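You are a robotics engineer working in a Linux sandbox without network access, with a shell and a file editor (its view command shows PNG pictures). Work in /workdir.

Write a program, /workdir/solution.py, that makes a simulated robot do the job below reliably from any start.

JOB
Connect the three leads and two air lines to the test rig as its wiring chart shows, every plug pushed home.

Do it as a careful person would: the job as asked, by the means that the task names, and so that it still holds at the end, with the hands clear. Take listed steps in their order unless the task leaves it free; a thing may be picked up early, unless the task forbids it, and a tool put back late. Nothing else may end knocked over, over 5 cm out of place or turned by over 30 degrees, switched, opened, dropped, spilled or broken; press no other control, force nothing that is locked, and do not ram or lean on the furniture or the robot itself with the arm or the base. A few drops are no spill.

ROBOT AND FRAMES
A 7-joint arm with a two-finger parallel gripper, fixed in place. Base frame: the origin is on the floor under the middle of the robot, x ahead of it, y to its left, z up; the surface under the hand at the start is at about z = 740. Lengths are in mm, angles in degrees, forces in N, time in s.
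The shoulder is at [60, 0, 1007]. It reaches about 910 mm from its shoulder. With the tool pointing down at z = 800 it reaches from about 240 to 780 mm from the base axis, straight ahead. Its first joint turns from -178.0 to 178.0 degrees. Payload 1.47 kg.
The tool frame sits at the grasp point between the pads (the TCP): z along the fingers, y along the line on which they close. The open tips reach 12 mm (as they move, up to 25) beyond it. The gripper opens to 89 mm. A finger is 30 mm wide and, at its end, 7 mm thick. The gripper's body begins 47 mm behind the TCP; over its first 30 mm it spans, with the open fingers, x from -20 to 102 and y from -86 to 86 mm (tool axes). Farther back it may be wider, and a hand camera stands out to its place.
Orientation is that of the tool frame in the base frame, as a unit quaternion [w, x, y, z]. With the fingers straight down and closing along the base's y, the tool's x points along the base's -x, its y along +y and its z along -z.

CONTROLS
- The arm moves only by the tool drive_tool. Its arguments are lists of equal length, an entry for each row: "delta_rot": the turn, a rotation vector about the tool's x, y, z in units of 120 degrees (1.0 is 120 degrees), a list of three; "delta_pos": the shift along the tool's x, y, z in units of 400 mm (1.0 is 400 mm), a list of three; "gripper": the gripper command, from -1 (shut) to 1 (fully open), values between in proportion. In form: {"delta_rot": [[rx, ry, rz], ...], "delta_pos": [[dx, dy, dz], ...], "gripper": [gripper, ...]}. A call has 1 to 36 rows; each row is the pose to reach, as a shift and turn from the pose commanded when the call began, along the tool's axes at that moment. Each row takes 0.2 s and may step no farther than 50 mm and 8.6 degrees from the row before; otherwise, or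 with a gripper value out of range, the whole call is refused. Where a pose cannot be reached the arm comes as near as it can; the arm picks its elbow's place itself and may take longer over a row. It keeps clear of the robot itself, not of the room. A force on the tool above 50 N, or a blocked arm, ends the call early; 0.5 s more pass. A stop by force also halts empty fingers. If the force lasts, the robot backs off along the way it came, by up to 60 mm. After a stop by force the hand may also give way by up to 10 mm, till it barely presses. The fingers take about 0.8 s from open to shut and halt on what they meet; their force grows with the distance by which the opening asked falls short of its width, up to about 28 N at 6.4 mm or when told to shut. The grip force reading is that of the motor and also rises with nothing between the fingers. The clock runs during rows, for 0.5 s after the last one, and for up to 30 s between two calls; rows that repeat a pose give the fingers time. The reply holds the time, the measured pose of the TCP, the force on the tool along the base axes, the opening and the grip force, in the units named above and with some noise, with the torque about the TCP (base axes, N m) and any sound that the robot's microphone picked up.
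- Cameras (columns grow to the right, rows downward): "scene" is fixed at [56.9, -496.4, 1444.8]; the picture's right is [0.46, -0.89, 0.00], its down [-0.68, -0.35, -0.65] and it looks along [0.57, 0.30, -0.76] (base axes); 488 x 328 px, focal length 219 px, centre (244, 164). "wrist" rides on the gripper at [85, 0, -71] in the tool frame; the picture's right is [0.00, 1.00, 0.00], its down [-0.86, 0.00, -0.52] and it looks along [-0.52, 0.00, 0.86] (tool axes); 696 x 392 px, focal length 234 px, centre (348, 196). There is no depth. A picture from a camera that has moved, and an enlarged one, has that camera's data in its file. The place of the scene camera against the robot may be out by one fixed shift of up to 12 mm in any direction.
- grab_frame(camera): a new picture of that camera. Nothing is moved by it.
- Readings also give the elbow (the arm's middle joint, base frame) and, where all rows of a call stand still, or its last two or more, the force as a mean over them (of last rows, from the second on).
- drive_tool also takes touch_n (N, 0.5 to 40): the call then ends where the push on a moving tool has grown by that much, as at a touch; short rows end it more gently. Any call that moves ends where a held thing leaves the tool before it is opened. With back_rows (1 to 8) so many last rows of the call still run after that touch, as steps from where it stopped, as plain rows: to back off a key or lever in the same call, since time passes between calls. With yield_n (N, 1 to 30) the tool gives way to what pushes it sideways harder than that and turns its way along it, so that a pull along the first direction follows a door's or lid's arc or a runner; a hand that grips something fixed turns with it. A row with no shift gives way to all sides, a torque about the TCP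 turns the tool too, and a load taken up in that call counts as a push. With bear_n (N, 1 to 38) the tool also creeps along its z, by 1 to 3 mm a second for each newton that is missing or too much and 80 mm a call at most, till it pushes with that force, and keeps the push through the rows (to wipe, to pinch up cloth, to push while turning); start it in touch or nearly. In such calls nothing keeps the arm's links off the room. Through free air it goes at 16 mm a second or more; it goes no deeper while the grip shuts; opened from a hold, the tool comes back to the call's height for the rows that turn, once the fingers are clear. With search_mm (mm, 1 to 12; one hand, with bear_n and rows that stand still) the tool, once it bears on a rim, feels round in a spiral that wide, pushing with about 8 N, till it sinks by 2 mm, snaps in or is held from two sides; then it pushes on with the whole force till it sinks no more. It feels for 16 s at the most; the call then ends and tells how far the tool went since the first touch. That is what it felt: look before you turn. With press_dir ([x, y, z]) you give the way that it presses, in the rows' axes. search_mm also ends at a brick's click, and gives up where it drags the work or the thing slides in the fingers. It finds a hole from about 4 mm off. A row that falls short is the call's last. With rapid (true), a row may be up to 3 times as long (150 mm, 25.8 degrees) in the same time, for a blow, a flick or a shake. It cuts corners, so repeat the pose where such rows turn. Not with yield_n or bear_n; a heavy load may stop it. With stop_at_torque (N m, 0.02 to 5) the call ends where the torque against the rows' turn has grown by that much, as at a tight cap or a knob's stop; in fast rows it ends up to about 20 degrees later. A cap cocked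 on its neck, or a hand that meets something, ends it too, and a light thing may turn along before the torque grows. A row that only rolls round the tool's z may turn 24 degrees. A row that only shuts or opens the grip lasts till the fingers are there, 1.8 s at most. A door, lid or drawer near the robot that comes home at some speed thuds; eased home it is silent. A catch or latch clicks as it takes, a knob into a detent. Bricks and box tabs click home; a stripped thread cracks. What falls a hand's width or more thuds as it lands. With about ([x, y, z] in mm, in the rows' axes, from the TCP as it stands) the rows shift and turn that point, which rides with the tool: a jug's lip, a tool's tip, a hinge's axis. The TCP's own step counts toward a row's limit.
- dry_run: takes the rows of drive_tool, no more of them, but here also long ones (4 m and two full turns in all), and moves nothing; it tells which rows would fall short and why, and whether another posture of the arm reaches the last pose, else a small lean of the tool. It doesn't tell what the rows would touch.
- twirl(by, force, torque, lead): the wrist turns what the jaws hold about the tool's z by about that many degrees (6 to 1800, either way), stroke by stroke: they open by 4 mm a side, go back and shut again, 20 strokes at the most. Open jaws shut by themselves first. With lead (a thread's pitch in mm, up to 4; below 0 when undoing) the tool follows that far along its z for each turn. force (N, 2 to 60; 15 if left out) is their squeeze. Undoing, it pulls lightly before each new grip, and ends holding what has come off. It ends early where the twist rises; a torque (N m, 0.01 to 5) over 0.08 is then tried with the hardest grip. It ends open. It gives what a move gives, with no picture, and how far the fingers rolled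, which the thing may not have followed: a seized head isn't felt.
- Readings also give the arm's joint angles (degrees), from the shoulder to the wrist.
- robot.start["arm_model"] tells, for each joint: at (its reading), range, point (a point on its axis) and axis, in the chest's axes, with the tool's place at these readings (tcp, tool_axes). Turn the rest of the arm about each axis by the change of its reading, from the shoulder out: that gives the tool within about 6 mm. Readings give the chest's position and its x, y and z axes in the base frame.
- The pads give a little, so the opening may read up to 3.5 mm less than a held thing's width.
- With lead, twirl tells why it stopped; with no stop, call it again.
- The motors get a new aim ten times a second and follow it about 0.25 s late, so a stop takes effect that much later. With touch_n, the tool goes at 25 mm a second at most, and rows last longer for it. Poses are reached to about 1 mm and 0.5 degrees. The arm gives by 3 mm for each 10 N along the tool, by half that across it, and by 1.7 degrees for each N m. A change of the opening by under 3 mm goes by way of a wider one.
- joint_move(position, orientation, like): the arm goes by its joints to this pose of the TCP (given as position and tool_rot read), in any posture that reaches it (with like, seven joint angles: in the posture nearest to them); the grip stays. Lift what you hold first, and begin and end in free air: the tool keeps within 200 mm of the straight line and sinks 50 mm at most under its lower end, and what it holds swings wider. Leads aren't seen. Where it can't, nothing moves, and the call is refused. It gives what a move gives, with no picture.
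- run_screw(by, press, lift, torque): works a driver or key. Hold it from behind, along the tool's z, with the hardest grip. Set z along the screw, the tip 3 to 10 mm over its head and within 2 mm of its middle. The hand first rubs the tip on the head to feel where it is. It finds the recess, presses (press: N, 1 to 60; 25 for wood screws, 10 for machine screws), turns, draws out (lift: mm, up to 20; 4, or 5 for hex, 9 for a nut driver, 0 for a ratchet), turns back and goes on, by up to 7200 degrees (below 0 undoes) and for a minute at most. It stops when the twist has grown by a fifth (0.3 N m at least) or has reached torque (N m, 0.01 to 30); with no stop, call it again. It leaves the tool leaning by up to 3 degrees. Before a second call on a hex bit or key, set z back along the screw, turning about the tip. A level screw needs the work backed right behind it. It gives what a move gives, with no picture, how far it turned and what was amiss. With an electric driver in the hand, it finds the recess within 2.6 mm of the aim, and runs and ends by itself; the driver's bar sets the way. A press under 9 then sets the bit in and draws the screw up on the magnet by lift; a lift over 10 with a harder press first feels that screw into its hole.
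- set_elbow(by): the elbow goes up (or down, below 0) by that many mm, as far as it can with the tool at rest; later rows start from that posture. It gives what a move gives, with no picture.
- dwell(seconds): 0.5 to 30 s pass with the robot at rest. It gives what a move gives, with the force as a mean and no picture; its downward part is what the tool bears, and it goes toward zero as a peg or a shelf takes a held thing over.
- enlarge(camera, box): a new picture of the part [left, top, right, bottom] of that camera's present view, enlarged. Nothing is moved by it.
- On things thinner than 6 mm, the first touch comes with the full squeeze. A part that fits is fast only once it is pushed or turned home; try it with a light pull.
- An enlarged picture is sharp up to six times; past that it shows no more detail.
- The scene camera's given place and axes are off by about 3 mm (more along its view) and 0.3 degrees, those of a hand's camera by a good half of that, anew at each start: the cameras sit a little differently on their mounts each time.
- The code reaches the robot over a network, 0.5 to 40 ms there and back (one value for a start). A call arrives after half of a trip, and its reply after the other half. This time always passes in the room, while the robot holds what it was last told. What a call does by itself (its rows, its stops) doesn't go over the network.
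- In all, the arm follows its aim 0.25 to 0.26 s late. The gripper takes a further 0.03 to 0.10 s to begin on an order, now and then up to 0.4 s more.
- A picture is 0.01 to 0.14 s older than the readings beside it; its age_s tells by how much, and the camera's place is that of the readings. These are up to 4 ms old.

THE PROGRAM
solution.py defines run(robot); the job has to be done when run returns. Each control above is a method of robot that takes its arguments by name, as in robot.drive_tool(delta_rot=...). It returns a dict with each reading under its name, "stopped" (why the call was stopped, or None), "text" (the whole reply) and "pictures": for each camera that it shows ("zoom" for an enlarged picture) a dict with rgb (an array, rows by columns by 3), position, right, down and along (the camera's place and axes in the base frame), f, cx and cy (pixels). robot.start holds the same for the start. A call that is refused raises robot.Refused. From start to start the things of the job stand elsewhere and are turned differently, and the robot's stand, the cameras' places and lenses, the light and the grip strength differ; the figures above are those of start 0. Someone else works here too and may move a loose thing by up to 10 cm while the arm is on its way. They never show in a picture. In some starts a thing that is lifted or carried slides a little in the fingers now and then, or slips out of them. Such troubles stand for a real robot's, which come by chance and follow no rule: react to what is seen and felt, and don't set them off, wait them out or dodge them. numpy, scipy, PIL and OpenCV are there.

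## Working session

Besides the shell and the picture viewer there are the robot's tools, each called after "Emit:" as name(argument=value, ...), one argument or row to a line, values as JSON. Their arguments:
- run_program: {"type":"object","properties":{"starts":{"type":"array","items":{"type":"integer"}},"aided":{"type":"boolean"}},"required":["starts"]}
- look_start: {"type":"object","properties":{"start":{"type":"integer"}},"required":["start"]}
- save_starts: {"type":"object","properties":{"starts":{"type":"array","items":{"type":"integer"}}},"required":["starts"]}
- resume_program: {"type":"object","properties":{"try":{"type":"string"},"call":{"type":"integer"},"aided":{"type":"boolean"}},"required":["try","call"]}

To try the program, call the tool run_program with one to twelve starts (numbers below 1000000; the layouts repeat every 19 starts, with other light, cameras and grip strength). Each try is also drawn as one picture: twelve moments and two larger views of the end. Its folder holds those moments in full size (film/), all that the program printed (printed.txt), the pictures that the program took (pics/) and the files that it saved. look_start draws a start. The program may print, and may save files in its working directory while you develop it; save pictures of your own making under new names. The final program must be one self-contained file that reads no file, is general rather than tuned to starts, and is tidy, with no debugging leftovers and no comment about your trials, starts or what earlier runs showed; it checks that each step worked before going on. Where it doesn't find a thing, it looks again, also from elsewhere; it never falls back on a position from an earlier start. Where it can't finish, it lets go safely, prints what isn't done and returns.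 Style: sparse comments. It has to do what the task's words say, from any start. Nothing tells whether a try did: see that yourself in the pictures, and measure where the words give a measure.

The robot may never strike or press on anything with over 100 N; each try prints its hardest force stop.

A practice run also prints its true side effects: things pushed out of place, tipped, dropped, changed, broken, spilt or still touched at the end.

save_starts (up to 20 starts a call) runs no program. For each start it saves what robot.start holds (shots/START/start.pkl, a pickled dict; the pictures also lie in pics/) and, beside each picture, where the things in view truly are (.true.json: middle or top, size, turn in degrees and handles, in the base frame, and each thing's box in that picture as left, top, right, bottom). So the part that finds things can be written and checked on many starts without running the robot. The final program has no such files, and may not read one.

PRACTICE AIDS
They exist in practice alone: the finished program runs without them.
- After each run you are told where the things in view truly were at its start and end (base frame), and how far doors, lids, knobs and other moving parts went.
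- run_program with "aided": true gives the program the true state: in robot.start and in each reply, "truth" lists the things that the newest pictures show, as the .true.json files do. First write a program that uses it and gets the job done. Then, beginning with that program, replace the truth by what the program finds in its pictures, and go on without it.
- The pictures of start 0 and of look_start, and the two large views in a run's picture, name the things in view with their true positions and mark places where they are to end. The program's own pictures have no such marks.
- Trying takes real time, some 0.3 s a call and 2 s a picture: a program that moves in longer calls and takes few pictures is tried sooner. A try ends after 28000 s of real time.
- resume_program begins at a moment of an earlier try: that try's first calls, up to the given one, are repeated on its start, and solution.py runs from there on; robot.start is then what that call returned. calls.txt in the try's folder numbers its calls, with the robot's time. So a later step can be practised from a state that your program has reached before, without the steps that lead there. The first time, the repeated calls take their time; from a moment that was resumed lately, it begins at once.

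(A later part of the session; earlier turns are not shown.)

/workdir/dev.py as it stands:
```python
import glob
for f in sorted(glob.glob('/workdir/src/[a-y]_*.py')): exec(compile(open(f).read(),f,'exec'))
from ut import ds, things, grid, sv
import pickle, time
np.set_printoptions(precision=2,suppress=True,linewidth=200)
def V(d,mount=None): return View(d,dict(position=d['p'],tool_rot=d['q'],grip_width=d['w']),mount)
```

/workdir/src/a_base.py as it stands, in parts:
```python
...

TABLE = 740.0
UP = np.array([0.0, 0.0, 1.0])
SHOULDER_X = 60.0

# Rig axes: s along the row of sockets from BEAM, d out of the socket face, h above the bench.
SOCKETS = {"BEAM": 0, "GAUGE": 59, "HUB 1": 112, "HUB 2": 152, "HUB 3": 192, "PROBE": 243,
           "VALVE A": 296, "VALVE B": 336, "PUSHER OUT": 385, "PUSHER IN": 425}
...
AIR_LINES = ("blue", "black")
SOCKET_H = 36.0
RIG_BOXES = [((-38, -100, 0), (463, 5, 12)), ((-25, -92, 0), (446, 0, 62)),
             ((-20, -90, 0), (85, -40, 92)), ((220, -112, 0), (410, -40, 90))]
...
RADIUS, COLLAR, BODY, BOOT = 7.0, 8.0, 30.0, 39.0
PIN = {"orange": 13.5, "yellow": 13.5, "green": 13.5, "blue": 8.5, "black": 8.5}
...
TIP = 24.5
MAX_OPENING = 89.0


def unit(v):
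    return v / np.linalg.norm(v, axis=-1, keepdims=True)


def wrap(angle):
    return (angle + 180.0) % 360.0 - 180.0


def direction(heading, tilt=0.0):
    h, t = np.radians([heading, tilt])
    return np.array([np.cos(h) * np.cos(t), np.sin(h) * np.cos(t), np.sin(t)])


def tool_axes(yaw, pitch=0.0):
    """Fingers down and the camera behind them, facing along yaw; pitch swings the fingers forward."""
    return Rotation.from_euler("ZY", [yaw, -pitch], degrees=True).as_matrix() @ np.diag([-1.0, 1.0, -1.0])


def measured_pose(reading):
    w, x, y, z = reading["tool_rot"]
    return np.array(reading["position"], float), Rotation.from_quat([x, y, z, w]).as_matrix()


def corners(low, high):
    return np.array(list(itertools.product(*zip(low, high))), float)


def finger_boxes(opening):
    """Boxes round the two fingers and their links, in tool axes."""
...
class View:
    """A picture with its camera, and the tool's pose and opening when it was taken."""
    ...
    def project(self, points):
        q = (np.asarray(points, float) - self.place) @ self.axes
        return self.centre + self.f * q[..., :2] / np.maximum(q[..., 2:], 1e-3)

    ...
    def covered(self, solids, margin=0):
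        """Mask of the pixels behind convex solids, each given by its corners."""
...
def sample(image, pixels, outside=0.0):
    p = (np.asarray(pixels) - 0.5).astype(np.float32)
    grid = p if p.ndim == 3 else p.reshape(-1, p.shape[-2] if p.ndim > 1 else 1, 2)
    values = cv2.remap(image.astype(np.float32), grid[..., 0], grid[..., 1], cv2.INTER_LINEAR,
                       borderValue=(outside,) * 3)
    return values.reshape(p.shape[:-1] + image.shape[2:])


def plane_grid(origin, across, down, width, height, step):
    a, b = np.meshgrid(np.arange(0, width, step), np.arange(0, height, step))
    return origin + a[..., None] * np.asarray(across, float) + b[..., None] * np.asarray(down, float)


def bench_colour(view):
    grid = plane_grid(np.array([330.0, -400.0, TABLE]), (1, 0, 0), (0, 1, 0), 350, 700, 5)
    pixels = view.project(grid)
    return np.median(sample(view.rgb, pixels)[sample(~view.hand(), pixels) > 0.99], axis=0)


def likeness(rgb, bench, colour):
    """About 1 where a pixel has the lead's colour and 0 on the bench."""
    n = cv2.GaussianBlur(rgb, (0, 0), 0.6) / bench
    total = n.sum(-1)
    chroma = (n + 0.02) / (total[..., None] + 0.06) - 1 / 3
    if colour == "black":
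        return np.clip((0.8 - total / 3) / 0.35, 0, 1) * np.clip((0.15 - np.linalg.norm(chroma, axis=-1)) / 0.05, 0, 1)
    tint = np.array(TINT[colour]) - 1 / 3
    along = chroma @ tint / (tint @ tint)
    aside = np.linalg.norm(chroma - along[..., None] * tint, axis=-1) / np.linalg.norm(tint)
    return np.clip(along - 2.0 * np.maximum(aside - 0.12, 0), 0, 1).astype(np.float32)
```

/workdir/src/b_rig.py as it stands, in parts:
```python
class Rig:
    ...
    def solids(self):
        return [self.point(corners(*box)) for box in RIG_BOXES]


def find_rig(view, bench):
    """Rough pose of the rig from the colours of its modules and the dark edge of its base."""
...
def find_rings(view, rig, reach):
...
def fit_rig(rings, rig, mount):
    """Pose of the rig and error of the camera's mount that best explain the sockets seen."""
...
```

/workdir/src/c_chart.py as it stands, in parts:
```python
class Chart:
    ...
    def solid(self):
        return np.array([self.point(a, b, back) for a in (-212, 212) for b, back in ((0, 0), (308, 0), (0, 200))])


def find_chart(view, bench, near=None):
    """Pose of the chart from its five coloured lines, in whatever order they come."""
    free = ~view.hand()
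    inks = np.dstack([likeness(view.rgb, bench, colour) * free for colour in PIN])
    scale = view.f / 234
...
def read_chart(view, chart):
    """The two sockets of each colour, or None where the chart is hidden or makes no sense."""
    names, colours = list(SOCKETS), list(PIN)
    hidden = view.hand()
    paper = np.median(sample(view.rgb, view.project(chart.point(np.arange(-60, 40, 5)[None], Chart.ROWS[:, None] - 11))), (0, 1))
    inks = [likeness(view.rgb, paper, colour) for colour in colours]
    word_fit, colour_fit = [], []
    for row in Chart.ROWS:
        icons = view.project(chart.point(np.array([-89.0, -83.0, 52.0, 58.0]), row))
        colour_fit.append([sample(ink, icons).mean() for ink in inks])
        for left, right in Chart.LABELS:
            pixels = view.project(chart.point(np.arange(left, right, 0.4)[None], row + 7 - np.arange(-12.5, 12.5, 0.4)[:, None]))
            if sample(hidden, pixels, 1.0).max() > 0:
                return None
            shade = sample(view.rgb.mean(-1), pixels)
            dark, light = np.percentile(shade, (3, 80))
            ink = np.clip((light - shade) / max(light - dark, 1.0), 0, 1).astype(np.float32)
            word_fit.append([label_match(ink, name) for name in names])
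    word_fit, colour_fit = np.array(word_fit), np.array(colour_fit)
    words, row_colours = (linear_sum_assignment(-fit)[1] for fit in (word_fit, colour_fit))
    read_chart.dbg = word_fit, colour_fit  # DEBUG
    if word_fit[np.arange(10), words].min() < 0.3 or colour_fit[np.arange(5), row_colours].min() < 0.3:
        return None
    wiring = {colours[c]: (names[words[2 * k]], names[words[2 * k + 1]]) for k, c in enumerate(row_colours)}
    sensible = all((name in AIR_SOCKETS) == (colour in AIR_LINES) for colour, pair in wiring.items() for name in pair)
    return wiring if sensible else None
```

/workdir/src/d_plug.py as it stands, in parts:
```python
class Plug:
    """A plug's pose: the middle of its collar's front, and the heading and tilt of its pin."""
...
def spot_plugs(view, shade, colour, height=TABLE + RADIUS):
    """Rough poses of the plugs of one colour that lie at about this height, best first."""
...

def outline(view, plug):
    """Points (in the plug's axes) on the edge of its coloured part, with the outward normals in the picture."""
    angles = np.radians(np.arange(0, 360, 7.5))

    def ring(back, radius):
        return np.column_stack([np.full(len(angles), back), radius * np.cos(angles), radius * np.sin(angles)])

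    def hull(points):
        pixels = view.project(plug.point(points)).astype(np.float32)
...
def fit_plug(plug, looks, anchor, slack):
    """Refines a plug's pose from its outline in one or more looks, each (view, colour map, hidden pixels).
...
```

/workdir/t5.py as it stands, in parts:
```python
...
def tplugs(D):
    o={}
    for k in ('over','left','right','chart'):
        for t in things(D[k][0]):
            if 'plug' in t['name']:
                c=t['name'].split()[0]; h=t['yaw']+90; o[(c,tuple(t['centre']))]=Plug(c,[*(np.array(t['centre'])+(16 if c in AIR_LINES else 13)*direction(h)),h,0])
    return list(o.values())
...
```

```bash
cd /workdir
cat > src/e_hand.py <<'E'


def azimuth(position):
    return np.degrees(np.arctan2(position[1], position[0] - SHOULDER_X))


def wrist_turn(position, yaw):
    """About what the last joint reads at this pose; yaw counts whole turns."""
    return 180.0 + azimuth(position) - yaw


def easiest_yaw(position, heading):
    return heading + 360.0 * round(wrist_turn(position, heading) / 360.0)


def ceiling(position):
    """The greatest height at which the hand, pointing down, reaches over this place."""
    return 730.0 + np.sqrt(max(ARM_REACH ** 2 - (position[0] - SHOULDER_X) ** 2 - position[1] ** 2, 0.0))


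def pulled_in(position):
    """The position, moved toward the shoulder till it is within reach."""
    out = np.array([position[0] - SHOULDER_X, position[1], 0.0])
    spare = np.sqrt(ARM_REACH ** 2 - (position[2] - 730.0) ** 2) - np.linalg.norm(out)
    return position + min(spare, 0.0) * unit(out)


def hand_points(opening):
    """A cloud of points on the gripper, the camera and the wrist, in tool axes."""
    wide = opening / 2 + 42
    boxes = finger_boxes(opening) + [((-20, -wide, -77), (20, wide, -47)), ((20, -50, -77), (102, 50, -47)),
                                     ((-48, -max(wide, 60), -260), (110, max(wide, 60), -77))]
    return np.vstack([list(itertools.product(*(np.linspace(a, b, int(np.clip(abs(b - a) / 10, 2, 8)))
                                               for a, b in zip(low, high)))) for low, high in boxes])


class Hand:
    """Moves the gripper by position, yaw and pitch, and takes pictures with its camera."""

    def __init__(self, robot):
        self.robot = robot
        self.mount = np.zeros(6)
        self.opening = MAX_OPENING
        self.lens = View(robot.start["pictures"]["wrist"], robot.start)
        self.yaw = 0.0
        self.note(robot.start)
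        self.yaw += 360.0 * round((wrist_turn(self.position, self.yaw) - robot.start["joint angles"][6]) / 360.0)

    def note(self, reading):
        self.reading = reading
        self.position, self.tool = measured_pose(reading)
        self.turn = self.tool @ tool_axes(0).T
        self.yaw += wrap(np.degrees(np.arctan2(self.turn[1, 0], self.turn[0, 0])) - self.yaw)
        self.pitch = np.degrees(np.arcsin(self.turn[2, 0]))
        self.width = reading["grip_width"]
        self.force = np.array(reading["ft_force"], float)

    def drive(self, shifts, turns=None, **options):
        """Rows of shifts (base axes, mm) and turns (tool axes, degrees) from the pose now commanded."""
        shifts = np.asarray(shifts, float)
        turns = np.zeros_like(shifts) if turns is None else np.asarray(turns)
        self.note(self.robot.drive_tool(delta_pos=(shifts @ self.tool / 400).tolist(), delta_rot=(turns / 120).tolist(),
                                        gripper=[2 * self.opening / MAX_OPENING - 1] * len(shifts), **options))
        return not self.reading["stopped"]

    def move(self, position, yaw=None, pitch=0.0, step=44.0, **options):
        """A straight, eased move. Tells whether the hand got there."""
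        start = np.array([*self.position, self.yaw, self.pitch])
        way = np.array([*position, self.yaw if yaw is None else yaw, pitch]) - start
        count = int(1.5 * max(np.linalg.norm(way[:3]) / step, np.abs(way[3:]).sum() / 7.5)) + 1
        t = np.arange(1, count + 1) / count
        path = start + (3 * t ** 2 - 2 * t ** 3)[:, None] * way
        for rows in np.array_split(path, int(np.ceil(count / (36 if abs(way[3]) < 170 else 21)))):
            turns = Rotation.from_matrix([self.tool.T @ tool_axes(*row[3:]) for row in rows]).as_rotvec(degrees=True)
            finished = self.drive(rows[:, :3] - self.position, turns, **options)
            if not finished or np.linalg.norm(rows[-1, :3] - self.position) > 5 or abs(rows[-1, 3] - self.yaw) > 3:
                return False
        return True

    def settle(self, position, yaw=None, pitch=0.0, **options):
        """A move, followed by small ones till the readings agree with the aim."""
        yaw = self.yaw if yaw is None else yaw
        for _ in range(4):
            if not self.move(position, yaw, pitch, **options):
                return False
            if np.linalg.norm(position - self.position) < 0.5:
                break
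        return True

    def shift(self, way, **options):
        count = int(np.linalg.norm(way) / 4) + 1
        return self.drive(np.arange(1, count + 1)[:, None] / count * way, **options)

    def grip(self, opening):
        self.opening = opening
        self.drive(np.zeros((3, 3)))

    def mean_force(self):
        self.note(self.robot.dwell(seconds=0.6))
        return self.force

    def camera_offset(self, yaw, pitch=0.0):
        return tool_axes(yaw, pitch) @ self.lens.tool.T @ (self.lens.place - self.lens.tcp)

    def look(self, target=None, span=0.0):
        """A picture from the hand; with a target, enlarged to show span mm round it from top to bottom."""
        if target is None:
            reply = self.robot.grab_frame(camera="wrist")
            return View(reply["pictures"]["wrist"], reply, self.mount)
        lens = self.lens
        same = lens.tcp + lens.tool @ self.tool.T @ (target - self.position)
        half = lens.size / 2 * np.clip(span * lens.f / ((same - lens.place) @ lens.axes[:, 2]) / lens.size[1], 0.18, 1)
        middle = np.clip(lens.project(same), half, lens.size - half)
        reply = self.robot.enlarge(camera="wrist", box=np.round([*(middle - half), *(middle + half)]).astype(int).tolist())
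        return View(reply["pictures"]["zoom"], reply, self.mount)
E
python - <<'E'
import json,pickle
s=open('/workdir/src/a_base.py').read()
s=s.replace('SHOULDER_X = 60.0\n','SHOULDER_X = 60.0\nARM_REACH = 712.0\n')
open('/workdir/src/a_base.py','w').write(s)
E
cat runs/005_start0/calls.txt | cut -c1-200 | head -30; cat runs/006_start0/printed.txt | tail -12 | cut -c1-600; cat runs/006_start0/pics/*zoom.json | head -30
```

```text
1 1.5 s drive_tool
2 3.6 s drive_tool
3 5.5 s drive_tool
4 5.5 s grab_frame
5 5.5 s enlarge
6 7.2 s drive_tool
7 7.2 s grab_frame
8 7.3 s enlarge
9 8.8 s drive_tool
10 8.8 s grab_frame
11 8.8 s enlarge
12 11.0 s drive_tool
13 13.1 s drive_tool
14 13.1 s grab_frame
15 13.1 s enlarge
16 13.1 s grab_frame
17 14.6 s drive_tool
18 15.9 s drive_tool
19 17.2 s drive_tool
20 18.5 s drive_tool
21 19.8 s drive_tool
22 21.1 s drive_tool
23 22.4 s drive_tool
24 23.8 s drive_tool
25 25.1 s drive_tool
26 26.4 s drive_tool
27 27.6 s drive_tool
28 28.9 s drive_tool
29 30.2 s drive_tool
30 31.6 s drive_tool
offset 1 0
 t 65.8 p [416.9, 4.2, 795.4] F [-0.5, 0.8, -0.2] T [-0.01, 0.02, 0.03] w 14.0 27.7 q [84.2, -17.1, -87.5, 150.5, -31.2, 34.2, -156.4] ez 1289.5 ['mean force: [-0.25, 0.19, -0.36]'] 
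 t 67.5 p [422.7, 3.4, 795.5] F [0.2, 0.5, -0.3] T [-0.01, -0.02, 0.01] w 14.0 28.0 q [87.4, -16.8, -90.5, 149.4, -30.6, 34.3, -156.9] ez 1288.6 ['mean force: [-0.4, -0.01, -0.02]'] 
 t 68.8 p [424.2, 3.3, 795.2] F [-0.9, -1.2, -1.1] T [-0.03, 0.03, -0.01] w 14.0 27.8 q [88.7, -16.7, -91.7, 149.1, -30.5, 34.3, -156.9] ez 1288.6 ['mean force: [-1.36, -0.67, -0.38]'] 
 t 70.2 p [425.8, 2.9, 795.0] F [-1.6, -1.9, 0.4] T [-0.07, -0.01, -0.1] w 14.0 27.7 q [89.6, -16.5, -92.6, 148.8, -30.3, 34.3, -156.7] ez 1287.9 ['mean force: [-2.33, -2.8, 0.22]'] 
search
 t 73.2 p [419.1, 5.2, 793.5] F [0.3, -0.9, -1.2] T [0.04, 0.01, 0.03] w 14.0 28.5 q [86.7, -16.6, -89.7, 150.2, -30.8, 33.7, -156.4] ez 1289.8 ['mean force: [0.03, -0.05, -0.01]'] 
 t 79.2 p [438.3, 2.5, 795.7] F [-1.4, 0.6, 0.1] T [0.0, 0.0, -0.02] w 13.7 27.7 q [99.5, -19.5, -101.5, 143.6, -30.3, 39.6, -157.4] ez 1280.1 ['mean force: [-7.85, -0.26, 1.96]', 'the tool went since the first touch: [14.7, -3.3, 3.6]', 'heard: snap', 'stopped in row 3: it sank and bears again, or is held from two sides; the commanded pose is now the measured one'] stopped in row 3: it sank and bears again, or is held from two sides; the commanded pose is now the measured one
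[([368.0, 88.0, 747.0], 122.0, 90), ([446.0, 2.0, 776.0], -90.0, 90)]
 t 80.7 p [438.3, 2.5, 795.6] F [-0.8, 0.4, -0.2] T [-0.01, 0.0, 0.01] w 30.8 0.2 q [99.4, -19.5, -101.5, 143.6, -30.3, 39.6, -157.4] ez 1280.1 ['mean force: [-0.19, -0.11, -0.25]'] 
 t 81.8 p [442.9, 1.3, 895.5] F [-0.3, -0.9, 0.3] T [-0.02, 0.03, -0.02] w 30.8 0.0 q [73.6, -27.5, -69.7, 137.3, -29.2, 59.5, -156.5] ez 1273.3  
[([368.0, 88.0, 747.0], 122.0, 90), ([446.0, 2.0, 776.0], -90.0, 90)]
{"position": [56.9, -496.4, 1444.8], "right": [0.4636, -0.8861, 0.0], "down": [-0.6758, -0.3536, -0.6467], "along": [0.5731, 0.2998, -0.7627], "f": 449.5, "cx": 416.2, "cy": 213.2, "age_s": 0.033}{"position": [56.9, -496.4, 1444.8], "right": [0.4636, -0.8861, 0.0], "down": [-0.6758, -0.3536, -0.6467], "along": [0.5731, 0.2998, -0.7627], "f": 449.5, "cx": 416.2, "cy": 213.2, "age_s": 0.049}{"position": [56.9, -496.4, 1444.8], "right": [0.4636, -0.8861, 0.0], "down": [-0.6758, -0.3536, -0.6467], "along": [0.5731, 0.2998, -0.7627], "f": 449.5, "cx": 416.2, "cy": 213.2, "age_s": 0.041}{"position": [56.9, -496.4, 1444.8], "right": [0.4636, -0.8861, 0.0], "down": [-0.6758, -0.3536, -0.6467], "along": [0.5731, 0.2998, -0.7627], "f": 449.5, "cx": 416.2, "cy": 213.2, "age_s": 0.024}{"position": [56.9, -496.4, 1444.8], "right": [0.4636, -0.8861, 0.0], "down": [-0.6758, -0.3536, -0.6467], "along": [0.5731, 0.2998, -0.7627], "f": 449.5, "cx": 416.2, "cy": 213.2, "age_s": 0.037}{"position": [356.1, 1.8, 871.2], "right": [0.0011, 1.0, 0.008], "down": [0.8817, -0.0047, 0.4718], "along": [0.4719, 0.0066, -0.8817], "f": 701.2, "cx": 348.0, "cy": 28.0, "age_s": 0.042}{"position": [360.5, 0.8, 971.0], "right": [0.0012, 1.0, 0.0085], "down": [0.8801, -0.0051, 0.4748], "along": [0.4748, 0.0069, -0.8801], "f": 699.4, "cx": 348.0, "cy":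 269.3, "age_s": 0.045}
```

```bash
cd /workdir; python - <<'E'
s=open('src/e_hand.py').read()
s=s.replace('''            if not finished or np.linalg.norm(rows[-1, :3] - self.position) > 5 or abs(rows[-1, 3] - self.yaw) > 3:
                return False''','''            if not finished or "short by" in self.reading["text"]:
                return False''')
s=s.replace("for rows in np.array_split(path, int(np.ceil(count / (36 if abs(way[3]) < 170 else 21)))):","for rows in np.array_split(path, int(np.ceil(count / (36 if abs(way[3]) < 170 else 21)))):")
s=s.replace("step=44.0","step=40.0").replace("/ 7.5)) + 1","/ 7.0)) + 1")
open('src/e_hand.py','w').write(s)
s=open('src/a_base.py').read()
s=s.replace("np.clip((0.8 - total / 3) / 0.35, 0, 1)","np.clip((0.72 - total / 3) / 0.27, 0, 1)")
open('src/a_base.py','w').write(s)
E
grep -h "short" runs/*/printed.txt | head -3 | cut -c150-700
cat > src/f_job.py <<'E'


class Trouble(Exception):
    pass


def grasp_point(plug):
    return plug.point(np.array([GRASP_BACK, 0.0, 0.0])) + GRASP_RISE * UP


class Job:
    def __init__(self, robot):
        self.robot = robot
        self.hand = Hand(robot)
        self.bench = self.rig = self.chart = self.wiring = self.held = self.ground = None
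        self.seated = {}
        self.passed_over = []

    # Moving about

    def clearance(self, position, yaw, pitch=0.0, points=None):
        """Least distance of the hand from the rig and the chart."""
        points = position + (hand_points(GRASP_OPENING) if points is None else points) @ tool_axes(yaw, pitch).T
        local = self.rig.local(points)
        gaps = [np.linalg.norm(np.maximum(np.maximum(np.array(low) - local, local - high), 0), axis=1).min()
                for low, high in RIG_BOXES]
        return min(gaps + [self.chart.distance(points).min()])

    def travel(self, position, yaw, pitch=0.0):
        """Takes the empty hand to a pose in free air, rising as far as the way there needs."""
        hand = self.hand
        points = hand_points(hand.opening)
        start, goal = np.array([*hand.position, hand.yaw, hand.pitch]), np.array([*pulled_in(position), yaw, pitch])
        for height in np.arange(860, 1130, 30):
            route = [start] + [np.array([*pulled_in(np.array([*p[:2], height])), *p[3:]])
                               for p in (start, goal) if p[2] < height - 5] + [goal]
            room = min(25, *(self.clearance(p[:3], *p[3:], points) - 1 for p in (start, goal)))
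            if all(self.clearance(p[:3], *p[3:], points) >= room
                   for a, b in zip(route, route[1:]) for p in np.linspace(a, b, 14)):
                break
        for pose in route[1:]:
            if not hand.move(pose[:3], *pose[3:]):
                raise Trouble("the arm did not get there")

    def look_down(self, s, d, turn, span=0.0):
        """A picture from high above, with the camera over (s, d) and facing by turn from the rig's heading."""
        heading = self.rig.heading + turn
        position = pulled_in(self.rig.point(s, d, 385) - self.hand.camera_offset(heading))
        self.travel(position, easiest_yaw(position, heading))
        return self.hand.look()

    # Getting to know the bench

    def find_fixtures(self):
        hand = self.hand
        hand.move(np.array([*hand.position[:2], max(hand.position[2], 1060.0)]))
        for x, y, z, pitch in ((430, -60, 1060, 0), (420, -60, 1170, 25), (400, 90, 1130, 10), (400, -240, 1130, 10),
                               (480, -60, 1150, 0), (330, -60, 1100, 15)):
            position = np.array([x, y, z], float)
            hand.move(position, 0.0, pitch)
            view = hand.look()
            self.bench = bench_colour(view) if self.bench is None else self.bench
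            self.rig = self.rig or find_rig(view, self.bench)
            self.chart = (pitch > 0 and find_chart(view, self.bench)) or self.chart
            if self.rig and self.chart:
                return
        raise Trouble("the rig or its chart was not found")

    def study_chart(self):
        hand, readings = self.hand, []
        for back, aside in ((370, 0), (400, 50), (400, -50), (340, 0), (440, 0)):
            middle, heading = self.chart.point(0.0, 140.0), self.chart.pose[2]
            camera = middle - back * direction(heading) + aside * direction(heading + 90) + 0.8 * back * UP
            self.travel(camera - hand.camera_offset(heading, 35), heading, 35)
            view = hand.look(middle, 340)
            self.chart = find_chart(view, self.bench, self.chart) or self.chart
            wiring = read_chart(view, self.chart)
            log("chart", self.chart.pose, wiring)  # DEBUG
            if wiring and wiring in readings:
                self.wiring = wiring
                return
            readings.append(wiring)
        raise Trouble("the chart could not be read")

    def study_rig(self):
        """Measures the sockets from several sides, which also shows how the camera sits on the hand."""
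        hand, views = self.hand, []
        for s, turn, away, h in ((340, 25, 150, 175), (320, -25, 150, 175), (210, 0, 190, 230), (80, 30, 150, 175),
                                 (130, 10, 130, 170), (380, 0, 130, 170), (230, -15, 170, 200)):
            target, heading = self.rig.point(s, 0, SOCKET_H), self.rig.heading + turn
            camera = self.rig.point(s, 0, h) - away * direction(heading)
            self.travel(camera - hand.camera_offset(heading, 12), heading, 12)
            views.append(hand.look(target, 190))
            rings = [ring for view in views for ring in find_rings(view, self.rig, 12)]
            if len(views) >= 4 and len(rings) >= 8:
                rig, mount, misses = fit_rig(rings, self.rig, hand.mount)
                good = [ring for ring, miss in zip(rings, misses) if miss < 0.5]
                log("rig", rig.origin, rig.heading, mount, len(rings), len(good), np.median(misses))  # DEBUG
                if len({name for _, name, _ in good}) >= 7 and len({id(view) for view, _, _ in good}) >= 4:
                    self.rig, hand.mount = rig, mount
                    return
        raise Trouble("the sockets could not be measured")

    # Finding plugs

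    def examine(self, view, colour):
        """The view, its map of one colour, and the pixels where no loose plug can be seen."""
        seated = [self.rig.socket(name) + corners((-9, 0, -9), (9, BOOT, 9)) @ self.rig.axes for name in self.seated]
        hidden = view.hand(2) | view.covered(self.rig.solids() + [self.chart.solid()] + seated, 1)
        return view, likeness(view.rgb, self.bench, colour) * ~hidden, hidden

    def loose_plugs(self, look, colour):
        view, shade, _ = look
        return [plug for plug in spot_plugs(view, shade, colour)
                if self.rig.local(plug.middle)[1] < BENCH_DEPTH and unit(view.place - plug.middle)[2] > 0.55]

    def awkwardness(self, plug, view):
        """A cost for picking this plug: doubt about it, things beside it, and little room for the hand."""
        point = grasp_point(plug)
        beside = np.array([(t, s, -4) for t in range(4, 39, 3) for s in (-21, -18, -15, -12, 12, 15, 18, 21)], float)
        clutter = sample(cable_map(view, self.bench), view.project(plug.point(beside))).mean()
        room = self.clearance(point, plug.heading)
        tried = sum(np.linalg.norm(plug.middle - place) < 15 for place in self.passed_over)
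        return (3 * max(0.75 - plug.score, 0) + 4 * clutter + 0.05 * max(12 - room, 0) + 2 * (room < 1.5)
                + 0.7 * tried + 2 * (ceiling(point) < point[2]))

    def stations(self, colour):
        done = [SOCKETS[name] for name in self.wiring[colour] if name in self.seated]
        sides = [(-220, -10, -90), (640, -10, 90)][::-1 if colour in AIR_LINES else 1]
        front = [(s, 30, 180) for s in done or sorted((40, 400), reverse=colour in AIR_LINES)]
        behind = [(s, -190, 180) for s in sorted((40, 400), reverse=colour in AIR_LINES)]
        return front + sides + behind if done else sides[:1] + front + behind + sides[1:]

    def choose_plug(self, colours):
        """The loose plug of these colours that is best taken next, and the side on which its partner lies."""
        options = []
        for station in self.stations(colours[0]):
            view = self.look_down(*station)
            for colour in colours:
                look = self.examine(view, colour)
                plugs = self.loose_plugs(look, colour)
                for plug in plugs:
                    others = [other for other in plugs if other is not plug]
                    side = np.sign((plug.middle - others[0].middle) @ plug.axes[1]) if others else 0
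                    s, d, _ = self.rig.local(plug.middle)
                    turn = 0.3 * buried(look, plug) + np.hypot(max(-s, s - 425, 0), d - 100) / 1000
                    options.append((self.awkwardness(plug, view), turn, plug, side))
                    log("  option", colour, plug.middle, plug.heading, plug.score, options[-1][:2], side)  # DEBUG
            if any(option[0] < 1.0 for option in options):
                break
        if not options:
            raise Trouble("no loose plug was found")
        return min(options, key=lambda option: option[0] + option[1])[2:]

    def map_ground(self, colour):
        """Places on the bench before the rig, with their distance from anything but this lead."""
        view = self.look_down(np.mean([SOCKETS[name] for name in self.wiring[colour]]), 30, 180)
        grid = plane_grid(self.rig.point(-300, 0, 2), self.rig.axes[0], self.rig.axes[1], 1030, BENCH_DEPTH, 2)
        others = cable_map(view, self.bench, colour) + view.hand()
        free = sample(others, view.project(grid), 1.0) < 0.35
        room = 2 * cv2.distanceTransform(free.astype(np.uint8), cv2.DIST_L2, 5)
        self.ground = grid[::3, ::3].reshape(-1, 3), room[::3, ::3].ravel()

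    def plan_lead(self, colour, side):
        """The socket for the first plug, and a free place for the second to lie in meanwhile."""
        places, room = self.ground
        s, d, _ = self.rig.local(places).T
        left, right = sorted(self.wiring[colour], key=SOCKETS.get)
        plans = []
        for name, toward in ((left, 1), (right, -1)):
            aside = toward * (s - SOCKETS[name])
            value = np.minimum(room, 70) - 0.5 * np.abs(d - 115) - 0.3 * np.abs(aside - 190) + 15 * side * toward
            value[(aside < 110) | (aside > 240)] = -np.inf
            plans.append((value.max(), name, places[value.argmax()]))
        log("  plan", [(p[0], p[1], self.rig.local(p[2])) for p in plans], side)  # DEBUG
        return max(plans, key=lambda plan: plan[0])[1:]

    # Handling plugs

    def measure(self, plug):
        """Brings the open fingers over a loose plug, looking at it on the way; gives its exact pose."""
        hand, colour = self.hand, plug.colour
        for _ in range(3):
            point = grasp_point(plug)
            yaw = easiest_yaw(point, self.rig.heading + 0.9 * wrap(plug.heading - self.rig.heading)) \
                + 0.1 * wrap(plug.heading - self.rig.heading)
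            self.travel(point + 105 * UP, yaw)
            looks = [self.examine(hand.look(plug.middle, 150), colour)]
            near = [p for p in self.loose_plugs(looks[0], colour) if np.linalg.norm(p.middle - plug.middle) < 30]
            if not near:
                raise Trouble("the plug is not where it was seen")
            before, plug = plug, fit_plug(near[0], looks, near[0].pose, ON_BENCH)
            log("  hover", plug.pose, plug.score, near[0].score)  # DEBUG
            if np.linalg.norm(plug.middle - before.middle) < 15 and abs(wrap(plug.heading - before.heading)) < 20:
                break
        if self.clearance(grasp_point(plug), plug.heading) < 1.0:
            raise Trouble("there is no room for the fingers")
        self.travel(grasp_point(plug) + 28 * UP, hand.yaw + wrap(plug.heading - hand.yaw))
        looks.append(self.examine(hand.look(plug.middle, 90), colour))
        plug = fit_plug(plug, looks, near[0].pose, ON_BENCH)
        log("  close", plug.pose, plug.score, truth(self.robot, plug))  # DEBUG
        if plug.score < 0.4 or fit_plug(plug, looks[1:], plug.pose, ON_BENCH).score < 0.35:
            raise Trouble("the plug was not seen clearly")
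        return plug

    def pick(self, plug):
        hand = self.hand
        self.passed_over.append(plug.middle)
        plug = self.measure(plug)
        point = grasp_point(plug)
        point[2] = max(point[2], self.rig.origin[2] + TIP + 1.7)
        yaw = hand.yaw + wrap(plug.heading - hand.yaw)
        if not hand.settle(point, yaw, touch_n=6.0) and np.linalg.norm(hand.position - point) > 2.5:
            raise Trouble("the fingers met something on the way down")
        hand.grip(0.0)
        offset = (plug.front - hand.position) @ hand.turn
        self.held = Plug(plug.colour, [offset[0], 0.0, offset[2], 0.0, plug.tilt - hand.pitch])
        log("  gripped", hand.width, self.held.pose)  # DEBUG
        self.check_held()
        self.carry(hand.position + 45 * UP, touch_n=8.0)

    def held_plug(self):
        hand, held = self.hand, self.held
        return Plug(held.colour, [*(hand.position + hand.turn @ held.front), hand.yaw, held.tilt + hand.pitch])

    def check_held(self):
        hand = self.hand
        if not 12.5 < hand.width < 15.2:
            raise Trouble("the fingers do not hold the plug")
        expected = self.held_plug()
        view = hand.look(expected.middle, 70)
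        look = (view, likeness(view.rgb, self.bench, expected.colour), np.zeros(view.rgb.shape[:2], bool))
        seen = fit_plug(expected, [look], expected.pose, IN_HAND)
        log("  held", (seen.front - expected.front) @ hand.turn, seen.pose[3:] - expected.pose[3:], seen.score,  # DEBUG
            truth(self.robot, expected, hand.turn), hand.width)  # DEBUG

    def carry(self, position, yaw=None, pitch=0.0, **options):
        arrived = self.hand.move(pulled_in(position), yaw, pitch, step=30.0, **options)
        if self.hand.width < 12.5:
            raise Trouble("the plug slipped out")
        if not arrived:
            raise Trouble("the lead was held back")

    def socket_yaw(self, name):
        """The yaw for a socket that takes the least turning and that the wrist can reach."""
        yaw = self.hand.yaw + wrap(self.rig.heading - self.hand.yaw)
        socket = self.rig.socket(name)
        return yaw if abs(wrist_turn(socket, yaw)) < 226 else easiest_yaw(socket, yaw)

    def bring_lead(self, name, landing):
        """Lifts the whole lead by one plug, takes it round the rig, and lays the other plug down at landing."""
        def high(s, d):
            point = self.rig.point(s, d, 0)
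            return np.array([*point[:2], np.clip(ceiling(point), 1120, HANG_HEIGHT)])

        s, d, _ = self.rig.local(pulled_in(high(*self.rig.local(self.hand.position)[:2])))
        if d < 40:
            s = min(s, -110) if s < 210 else max(s, 535)
        self.carry(high(s, d))
        if d < 40:
            self.carry(high(s, 70))
        s, d, _ = self.rig.local(landing)
        self.carry(high(s, d - HANG_BEHIND), self.socket_yaw(name))
        self.hand.mean_force()
        log("  hang", self.hand.position, self.hand.force, truth(self.robot, self.held_plug(), None, True))  # DEBUG
        self.carry(np.array([*self.hand.position[:2], TOUCH_DOWN]))
        self.carry(self.rig.point(SOCKETS[name], 75, 110))

    def bring_plug(self, name):
        s, d, _ = self.rig.local(self.hand.position)
        self.carry(self.rig.point(s, d, 115))
        if d < 70:
            self.carry(self.rig.point(s, 80, 115))
        self.carry(self.rig.point(SOCKETS[name], 80, 115), self.socket_yaw(name))

    def line_up(self, name, gap):
        """Sets the held plug in line with a socket, its pin this far from the face."""
        yaw, pitch = self.hand.yaw + wrap(self.rig.heading - self.hand.yaw), -self.held.tilt
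        front = self.rig.socket(name) - (PIN[self.held.colour] + gap) * self.rig.inward
        if not self.hand.settle(front - tool_axes(yaw, pitch) @ tool_axes(0).T @ self.held.front, yaw, pitch, touch_n=8.0):
            raise Trouble("the plug met something before the socket")

    def gap(self):
        return self.rig.local(self.held_plug().front)[1]

    def insert(self, name):
        hand, inward, pin = self.hand, self.rig.inward, PIN[self.held.colour]
        self.line_up(name, 14.0)
        self.check_held()
        self.line_up(name, 2.5)
        hand.shift((pin + 12) * inward, touch_n=7.0)
        log("  push", self.gap(), hand.force, extra(hand))  # DEBUG
        if self.gap() > pin - 3.5:
            self.line_up(name, 2.5)
            hand.drive(np.zeros((3, 3)), bear_n=PUSH, search_mm=5.0, press_dir=(inward @ hand.tool).tolist())
        else:
            hand.drive(np.zeros((8, 3)), bear_n=PUSH, press_dir=(inward @ hand.tool).tolist())
        log("  home", self.gap(), hand.force, extra(hand))  # DEBUG
        pushing = -hand.mean_force() @ inward
        hand.shift(-(pushing / 2.2 + 2.0) * inward)
        pulling = hand.mean_force() @ inward
        log("  pull", pushing, pulling, self.gap(), extra(hand))  # DEBUG
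        if pulling < 2.0 or self.gap() > 3:
            hand.shift(-(pin + 8) * inward, touch_n=6.0)
            raise Trouble("the plug did not go home")
        hand.shift((pulling / 2.2 + 1.0) * inward)
        self.seated[name] = self.held.colour
        self.let_go()
        view = hand.look(self.rig.socket(name), 110)
        log("  seated", self.is_seated(view, name, self.seated[name]))  # DEBUG

    def is_seated(self, view, name, colour):
        expected = Plug(colour, [*self.rig.socket(name), self.rig.heading, 0.0])
        seen = fit_plug(expected, [(view, likeness(view.rgb, self.bench, colour), view.hand(2))], expected.pose, IN_SOCKET)
        log("   socket", name, self.rig.local(seen.front) - self.rig.local(expected.front), seen.pose[3:], seen.score, truth(self.robot, expected))  # DEBUG
        return seen.score > 0.3 and np.linalg.norm(seen.front - expected.front) < 2.5

    def let_go(self):
        hand = self.hand
        hand.grip(GRASP_OPENING)
        self.held = None
        hand.move(pulled_in(np.array([*hand.position[:2], max(hand.position[2], 875.0)])), None, hand.pitch)

    def set_down(self):
        """Lays a plug that is still held on a free part of the bench, and opens the hand."""
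        hand = self.hand
        if self.held is not None and hand.width > 3 and hand.position[2] > TABLE + 40:
            places, room = self.ground
            d = self.rig.local(places)[:, 1]
            value = np.minimum(room, 35) - 0.15 * np.linalg.norm((places - hand.position)[:, :2], axis=1) - 0.5 * np.abs(d - 100)
            place = places[value.argmax()]
            height = max(hand.position[2], 860.0)
            hand.move(pulled_in(np.array([*hand.position[:2], height])), step=30.0)
            hand.move(pulled_in(np.array([*place[:2], height])), step=30.0)
            hand.move(place + 55 * UP, step=30.0)
            hand.move(place + (TIP - 0.5) * UP, touch_n=3.0)
        self.let_go()

    def free_sockets(self, colour):
        return [name for name in self.wiring[colour] if name not in self.seated]

    def connect_one(self, colours):
        """Seats one more plug, finishing a lead that has been begun before starting on another."""
        begun = [colour for colour in colours if len(self.free_sockets(colour)) == 1]
        plug, side = self.choose_plug(begun[:1] or colours)
        log("plug", plug.colour, plug.middle, plug.heading)  # DEBUG
        if begun:
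            name = self.free_sockets(plug.colour)[0]
            self.pick(plug)
            self.bring_plug(name)
        else:
            self.map_ground(plug.colour)
            name, landing = self.plan_lead(plug.colour, side)
            self.pick(plug)
            self.bring_lead(name, landing)
        self.insert(name)
        self.passed_over = []

    def connect(self, colours):
        for _ in range(3):
            failures = 0
            while failures < 4:
                left = [colour for colour in colours if self.free_sockets(colour)]
                if not left:
                    return
                try:
                    self.connect_one(left)
                except (Trouble, self.robot.Refused) as trouble:
                    print("Trying again:", trouble)
                    log("TROUBLE", trouble, extra(self.hand))  # DEBUG
                    failures += 1
                    self.set_down()
            break

    def run(self):
        self.find_fixtures()
        self.study_chart()
        self.study_rig()
        self.hand.grip(GRASP_OPENING)
        self.connect([colour for colour in PIN if colour not in AIR_LINES])
        self.connect(AIR_LINES)
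        self.look_down(210, 30, 180)


def run(robot):
    robot = Proxy(robot)  # DEBUG
    job = Job(robot)
    try:
        job.run()
    except Trouble as trouble:
        print("Stopped:", trouble)
    finally:  # DEBUG
        robot.save()  # DEBUG
    missing = [name for name in SOCKETS if name not in job.seated]
    print("Not connected: " + ", ".join(missing) if missing else "All ten plugs are home.")
E
cat > src/z_debug.py <<'E'


import pickle as _pk
np.set_printoptions(precision=1, suppress=True, linewidth=250)
_P = [None]
def _f(a):
    if isinstance(a, (float, np.floating)): return '%.2f' % a
    if isinstance(a, (list, tuple)): return '(' + ' '.join(_f(x) for x in a) + ')'
    return str(a)
def log(*a):
    with open('log.txt', 'a') as f: f.write('%3d ' % len(_P[0].calls) + ' '.join(_f(x) for x in a) + '\n')
def extra(hand):
    return [l for l in hand.reading['text'].split('\n') if l.split(':')[0] not in ('t','position','tool_rot','ft_force','ft_torque','grip_width','finger_force','joint angles','elbow','chest position','chest axes',"joints allow a turn about the tool's z of")]
def truth(robot, plug, turn=None, both=False):
    if both and 'truth' in robot.robot.start: robot.grab_frame(camera='scene')
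    T = robot.truth
    if not T: return ''
    T = T['things'] if isinstance(T, dict) else T
    T = [t for t in T if t['name'] == plug.colour + ' plug']
    if not T: return ''
    if both: return [(np.array(t['centre']), t['yaw'] + 90, t['tilt']) for t in T]
    c = plug.front - (16 if plug.colour in AIR_LINES else 13) * plug.axis
    t = min(T, key=lambda t: np.linalg.norm(t['centre'] - c))
    e = t['centre'] - c
    return 'TRUE', e if turn is None else e @ turn, wrap(t['yaw'] + 90 - plug.heading), t['tilt']
class Proxy:
    def __init__(s, robot):
        s.robot, s.calls, s.truth = robot, [], None; s.start = robot.start; s.Refused = robot.Refused; _P[0] = s
    def __getattr__(s, name):
        def call(**kw):
            o = getattr(s.robot, name)(**kw)
            if o.get('truth') and o.get('pictures'): s.truth = o['truth']
            r = {k: v for k, v in o.items() if k != 'pictures'}
            r['pictures'] = {k: {a: b for a, b in p.items() if a != 'rgb'} for k, p in (o.get('pictures') or {}).items()}
            s.calls.append((name, kw, r))
            if o.get('stopped') and 'touch_n' not in kw and 'bear_n' not in kw or 'short by' in o['text'] or 'heard' in o['text'] and 'snap' not in o['text']:
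                log('  !!', name, o['position'], o['joint angles'], [l for l in o['text'].split('\n') if 'short' in l or 'heard' in l or 'stopped' in l])
            return o
        return call
    def save(s): _pk.dump(s.calls, open('calls.pkl', 'wb'))
E
cat > build.py <<'E'
import glob,sys
dbg=len(sys.argv)>1
s=''.join(open(f).read() for f in sorted(glob.glob('/workdir/src/[a-z]_*.py' if dbg else '/workdir/src/[a-y]_*.py')))
if not dbg: s=''.join(l for l in s.splitlines(True) if '# DEBUG' not in l)
compile(s,'solution.py','exec'); open('/workdir/solution.py','w').write(s); print(len(s.splitlines()),'lines')
E
python - <<'E'
s=open('/workdir/src/a_base.py').read()
s=s.replace('MAX_OPENING = 89.0\n','''MAX_OPENING = 89.0
GRASP_OPENING, GRASP_BACK, GRASP_RISE = 24.0, 21.0, 19.5
HANG_HEIGHT, HANG_BEHIND, TOUCH_DOWN = 1190.0, 60.0, 1090.0
PUSH = 16.0

# How far a plug may be from where it is expected: x, y, z, heading and tilt.
ON_BENCH = np.array([10.0, 10.0, 1.0, 20.0, 3.0])
IN_HAND = np.array([2.0, 2.0, 2.0, 2.0, 4.0])
IN_SOCKET = np.array([3.0, 3.0, 0.3, 2.0, 1.0])
''').replace('TABLE = 740.0\n','TABLE = 740.0\nBENCH_DEPTH = 205.0\n')
s+='''

def cable_map(view, bench, apart_from=None):
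    return np.max([likeness(view.rgb, bench, colour) for colour in PIN if colour != apart_from], axis=0)
'''
open('/workdir/src/a_base.py','w').write(s)
s=open('/workdir/src/c_chart.py').read()
s=s.replace('''(0, 200))])
''','''(0, 200))])

    def distance(self, points):
        q = points - self.origin
        return np.max([np.abs(q @ self.axes[0]) - 212, q @ np.cross(self.axes[0], self.axes[1]),
                       q @ self.axes[2] - 200, q[:, 2] - 268], axis=0)
''').replace("    read_chart.dbg = word_fit, colour_fit  # DEBUG\n","")
open('/workdir/src/c_chart.py','w').write(s)
s=open('/workdir/src/d_plug.py').read()
s=s.replace('''def outline(view''','''def buried(look, plug):
    """Whether the plug's lead shows in several pieces, as it does under another lead."""
    view, shade, _ = look
    grid = plane_grid(plug.middle - (220, 220, 4), (1, 0, 0), (0, 1, 0), 440, 440, 1.0)
    stats = cv2.connectedComponentsWithStats((sample(shade, view.project(grid)) > 0.3).astype(np.uint8))[2]
    return (stats[1:, cv2.CC_STAT_AREA] > 150).sum() > 1


def outline(view''')
open('/workdir/src/d_plug.py','w').write(s)
E
cat > t6.py <<'E'
from t5 import *
for i in range(19):
    D=ds(i); T=tplugs(D); v0=V(D['over'][0]); b=bench_colour(v0); rig=find_rig(v0,b); rig=Rig(round((rig.origin[0]-7-458)/50)*50+458,rig.origin[1]+5,0)
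    j=Job.__new__(Job); j.rig=rig; j.chart=find_chart(V(D['chart'][0]),b)
    s=''
    for t in T:
        p=grasp_point(t); c=j.clearance(p,t.heading); r=np.hypot(p[0]-60,p[1])
        s+=f' {t.colour[:3]}({rig.local(p)[0]:.0f},{rig.local(p)[1]:.0f})'+(f'C{c:.0f}' if c<15 else '')+(f'R{r:.0f}' if r>670 else '')
    print(i,s)
print(j.chart.distance(np.array([j.chart.point(0.,100.)-[50,0,0]])))
E
python t6.py; python build.py dbg
```

```text
['out of reach, approached as far as the arm can: row 13 (row 13: joint 2, 7 at its end (1 is at the shoulder); short by 1.0 mm and 4.0 degrees)'] 

 posture of the arm reaches the last pose)', 'would fall short': 'row 1, 2 (row 1: joint 2, 7 at its end (1 is at the shoulder); short by 1.0 mm and 36.0 degrees; another posture of the arm reaches the last pose)', 'pictures': {}}
0  gre(53,112) gre(28,63)C13 yel(-88,129) yel(-78,75) ora(-55,-125)C3 ora(-57,-180) bla(499,101) bla(524,52) blu(515,-14) blu(483,-58)C0
1  gre(-70,120) gre(-44,72) yel(-107,11) yel(-123,-42) ora(-49,-110)C0 ora(-71,-161)C14 bla(508,151) bla(534,102) blu(485,39)C13 blu(490,-16)C11
2  gre(18,88) gre(-3,37)C0 yel(-133,4) yel(-120,-50) ora(-53,-128)C4 ora(-50,-183)C8 bla(540,145) bla(536,90) blu(513,-118) blu(529,-170)R719
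3  gre(-28,59)C11 gre(5,15)C0 yel(-110,29) yel(-132,-21) ora(-49,-150)C9 ora(-53,-205) bla(422,151) bla(408,98) blu(530,-129) blu(553,-179)R671
4  gre(-5,104) gre(-4,49)C2 yel(-79,-4) yel(-82,-59) ora(-20,-135)C0 ora(-38,-187)R702 bla(552,122) bla(528,73) blu(466,23)C0 blu(480,-31)C0
5  gre(-101,126) gre(-88,73) yel(-68,20) yel(-88,-31) ora(-144,-99) ora(-140,-154)R674 bla(543,55) bla(576,11) blu(502,-127) blu(497,-182)R712
6  gre(26,158) gre(9,106) yel(-76,62) yel(-93,10) ora(-4,-194) ora(-34,-240) bla(394,148) bla(374,96) blu(498,-24)C15 blu(513,-77)
7  gre(-78,131) gre(-69,77) yel(21,101) yel(6,49)C0 ora(-44,-118)C0 ora(-37,-172) bla(391,129) bla(390,74) blu(527,42) blu(518,-13)
8  gre(-51,116) gre(-84,72) yel(-10,-124)C0 yel(18,-170)C12 ora(-129,-125) ora(-122,-179) bla(440,87) bla(408,42)C0 blu(509,-37) blu(505,-92)
9  gre(-122,107) gre(-114,52) yel(12,59)C9 yel(42,15)C0 ora(-104,-130)R683 ora(-82,-181)R723 bla(419,163) bla(423,108) blu(489,58) blu(497,4)
10  gre(-57,149) gre(-42,96) yel(-111,44) yel(-68,-1)C7 ora(-97,-93)C13 ora(-127,-137) bla(442,172) bla(427,119) blu(518,-171) blu(517,-226)R695
11  gre(2,128) gre(-10,74) yel(-61,19)C10 yel(-71,-35)C12 ora(-108,-196) ora(-115,-251)R686 bla(396,96) bla(399,41)C0 blu(520,34) blu(518,-17)
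12  gre(-53,169) gre(-44,115) yel(-59,33)C13 yel(-77,-19) ora(-150,-18) ora(-139,-71) bla(435,160) bla(432,105) blu(490,-146) blu(500,-201)R687
13  gre(-117,166) gre(-91,116) yel(-91,68) yel(-92,14) ora(-141,-67) ora(-132,-121) bla(512,64) bla(506,9) blu(545,-73)R716 blu(569,-123)R770
14  gre(-75,165) gre(-84,111) yel(-85,51) yel(-64,-0)C3 ora(-8,-146)C0 ora(14,-197)C2 bla(451,79) bla(475,30)C7 blu(543,-40) blu(530,-94)
15  gre(-16,74) gre(-2,21)C0 yel(-133,7) yel(-123,-47) ora(-34,-108)C0 ora(-59,-157) bla(476,57) bla(494,5)C14 blu(577,-39)R707 blu(564,-92)R736
16  gre(37,131) gre(27,77) yel(-85,61) yel(-109,12) ora(9,-118)C0 ora(6,-173) bla(464,78) bla(441,28)C0 blu(568,-48) blu(542,-96)
17  gre(-112,121) gre(-113,65) yel(-0,118) yel(-6,63)C13 ora(-61,-16)C3 ora(-77,-69)C12 bla(546,70) bla(531,17) blu(520,-108) blu(514,-163)
18  gre(-83,125) gre(-76,70) yel(-141,28) yel(-128,-25) ora(-116,-129) ora(-98,-181) bla(421,164) bla(402,113) blu(473,68) blu(477,13)C0
[41.87]
1087 lines
```

Emit:
run_program(
  starts=[0],
  aided=true,
)

```text
start 0: the program crashed; ended at 4 s after 3 calls; force stops 0; side effects: none; picture: runs/009_start0/film.png
truly, at the start (base frame, mm): green lead middle [329.0, 105.0, 747.0]; green plug middle [350.0, 4.0, 747.0], turned -153.0 degrees; green plug middle [399.0, 29.0, 747.0], turned -153.0 degrees; yellow lead middle [374.0, 238.0, 743.0]; yellow plug middle [327.0, 145.0, 747.0], turned 169.0 degrees; yellow plug middle [381.0, 135.0, 747.0], turned 169.0 degrees; orange lead middle [607.0, 213.0, 743.0]; orange plug middle [583.0, 112.0, 747.0], turned -178.0 degrees; orange plug middle [638.0, 114.0, 747.0], turned -178.0 degrees; black air line middle [338.0, -529.0, 743.0]; black plug middle [359.0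, -430.0, 747.0], turned -28.0 degrees; black plug middle [408.0, -455.0, 747.0], turned -27.0 degrees; blue air line middle [550.0, -509.0, 743.0]; blue plug middle [469.0, -446.0, 747.0], turned 37.0 degrees; blue plug middle [513.0, -414.0, 747.0], turned 37.0 degrees
truly, at the end (base frame, mm): green lead middle [329.0, 105.0, 747.0]; green plug middle [350.0, 4.0, 747.0], turned -153.0 degrees; green plug middle [399.0, 29.0, 747.0], turned -153.0 degrees; yellow lead middle [374.0, 238.0, 743.0]; yellow plug middle [327.0, 145.0, 747.0], turned 169.0 degrees; yellow plug middle [381.0, 135.0, 747.0], turned 169.0 degrees; orange lead middle [607.0, 213.0, 743.0]; orange plug middle [583.0, 112.0, 747.0], turned -178.0 degrees; orange plug middle [638.0, 114.0, 747.0], turned -178.0 degrees; black air line middle [338.0, -529.0, 743.0]; black plug middle [359.0, -430.0, 747.0], turned -28.0 degrees; black plug middle [408.0, -455.0, 747.0], turned -27.0 degrees; blue air line middle [550.0, -509.0, 743.0]; blue plug middle [469.0, -446.0, 747.0], turned 37.0 degrees; blue plug middle [513.0, -414.0, 747.0], turned 37.0 degrees; wiring chart middle [762.0, -219.0, 873.0], turned -108.0 degrees
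Traceback (most recent call last):
  File "solution.py", line 1041, in run
    job.run()
    ~~~~~~~^^
  File "solution.py", line 1028, in run
    self.find_fixtures()
    ~~~~~~~~~~~~~~~~~~^^
  File "solution.py", line 713, in find_fixtures
    view = hand.look()
  File "solution.py", line 646, in look
    return View(reply["pictures"]["wrist"], reply, self.mount)
  File "solution.py", line 92, in __init__
    self.tcp, self.tool = measured_pose(reading)
                          ~~~~~~~~~~~~~^^^^^^^^^
  File "solution.py", line 61, in measured_pose
    w, x, y, z = reading["tool_rot"]
                 ~~~~~~~^^^^^^^^^^^^
KeyError: 'tool_rot'
```

```bash
cd /workdir; sed -i 's/View(reply\["pictures"\]\["wrist"\], reply, self.mount)/View(reply["pictures"]["wrist"], self.reading, self.mount)/; s/View(reply\["pictures"\]\["zoom"\], reply, self.mount)/View(reply["pictures"]["zoom"], self.reading, self.mount)/' src/e_hand.py; python build.py dbg; wc -l src/*
```

```text
1087 lines
  162 src/a_base.py
  116 src/b_rig.py
  110 src/c_chart.py
  149 src/d_plug.py
  115 src/e_hand.py
  395 src/f_job.py
   40 src/z_debug.py
 1087 total
```

Emit:
run_program(
  starts=[0],
  aided=true,
)

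```text
start 0: the program ran to its end; ended at 683 s after 432 calls; force stops 0; side effects: none; picture: runs/010_start0/film.png
truly, at the start (base frame, mm): green lead middle [329.0, 105.0, 747.0]; green plug middle [350.0, 4.0, 747.0], turned -153.0 degrees; green plug middle [399.0, 29.0, 747.0], turned -153.0 degrees; yellow lead middle [374.0, 238.0, 743.0]; yellow plug middle [327.0, 145.0, 747.0], turned 169.0 degrees; yellow plug middle [381.0, 135.0, 747.0], turned 169.0 degrees; orange lead middle [607.0, 213.0, 743.0]; orange plug middle [583.0, 112.0, 747.0], turned -178.0 degrees; orange plug middle [638.0, 114.0, 747.0], turned -178.0 degrees; black air line middle [338.0, -529.0, 743.0]; black plug middle [359.0, -430.0, 747.0], turned -28.0 degrees; black plug middle [408.0, -455.0, 747.0], turned -27.0 degrees; blue air line middle [550.0, -509.0, 743.0]; blue plug middle [469.0, -446.0, 747.0], turned 37.0 degrees; blue plug middle [513.0, -414.0, 747.0], turned 37.0 degrees
truly, at the end (base frame, mm): green lead middle [341.0, 110.0, 743.0]; green plug middle [352.0, 5.0, 747.0], turned -159.0 degrees; green plug middle [402.0, 30.0, 747.0], turned -158.0 degrees; yellow lead middle [322.0, 15.0, 751.0]; yellow plug middle [366.0, -97.0, 747.0], turned -122.0 degrees; yellow plug middle [446.0, 61.0, 776.0], turned -90.0 degrees; orange lead middle [267.0, -104.0, 743.0]; orange plug middle [346.0, -210.0, 747.0], turned -130.0 degrees; orange plug middle [367.0, -50.0, 747.0], turned -93.0 degrees; black air line middle [314.0, -333.0, 764.0]; black plug middle [310.0, -461.0, 748.0], turned 32.0 degrees; black plug middle [443.0, -275.0, 777.0], turned -91.0 degrees; blue air line middle [347.0, -277.0, 756.0]; blue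 plug middle [440.0, -235.0, 775.0], turned -90.0 degrees; blue plug middle [444.0, -324.0, 776.0], turned -89.0 degrees
Trying again: the plug did not go home
Trying again: the plug did not go home
Trying again: the plug did not go home
Trying again: the plug did not go home
Trying again: the plug did not go home
Trying again: the lead was held back
Trying again: the arm did not get there
Trying again: the arm did not get there
Not connected: GAUGE, HUB 1, HUB 2, HUB 3, PROBE, PUSHER IN
```

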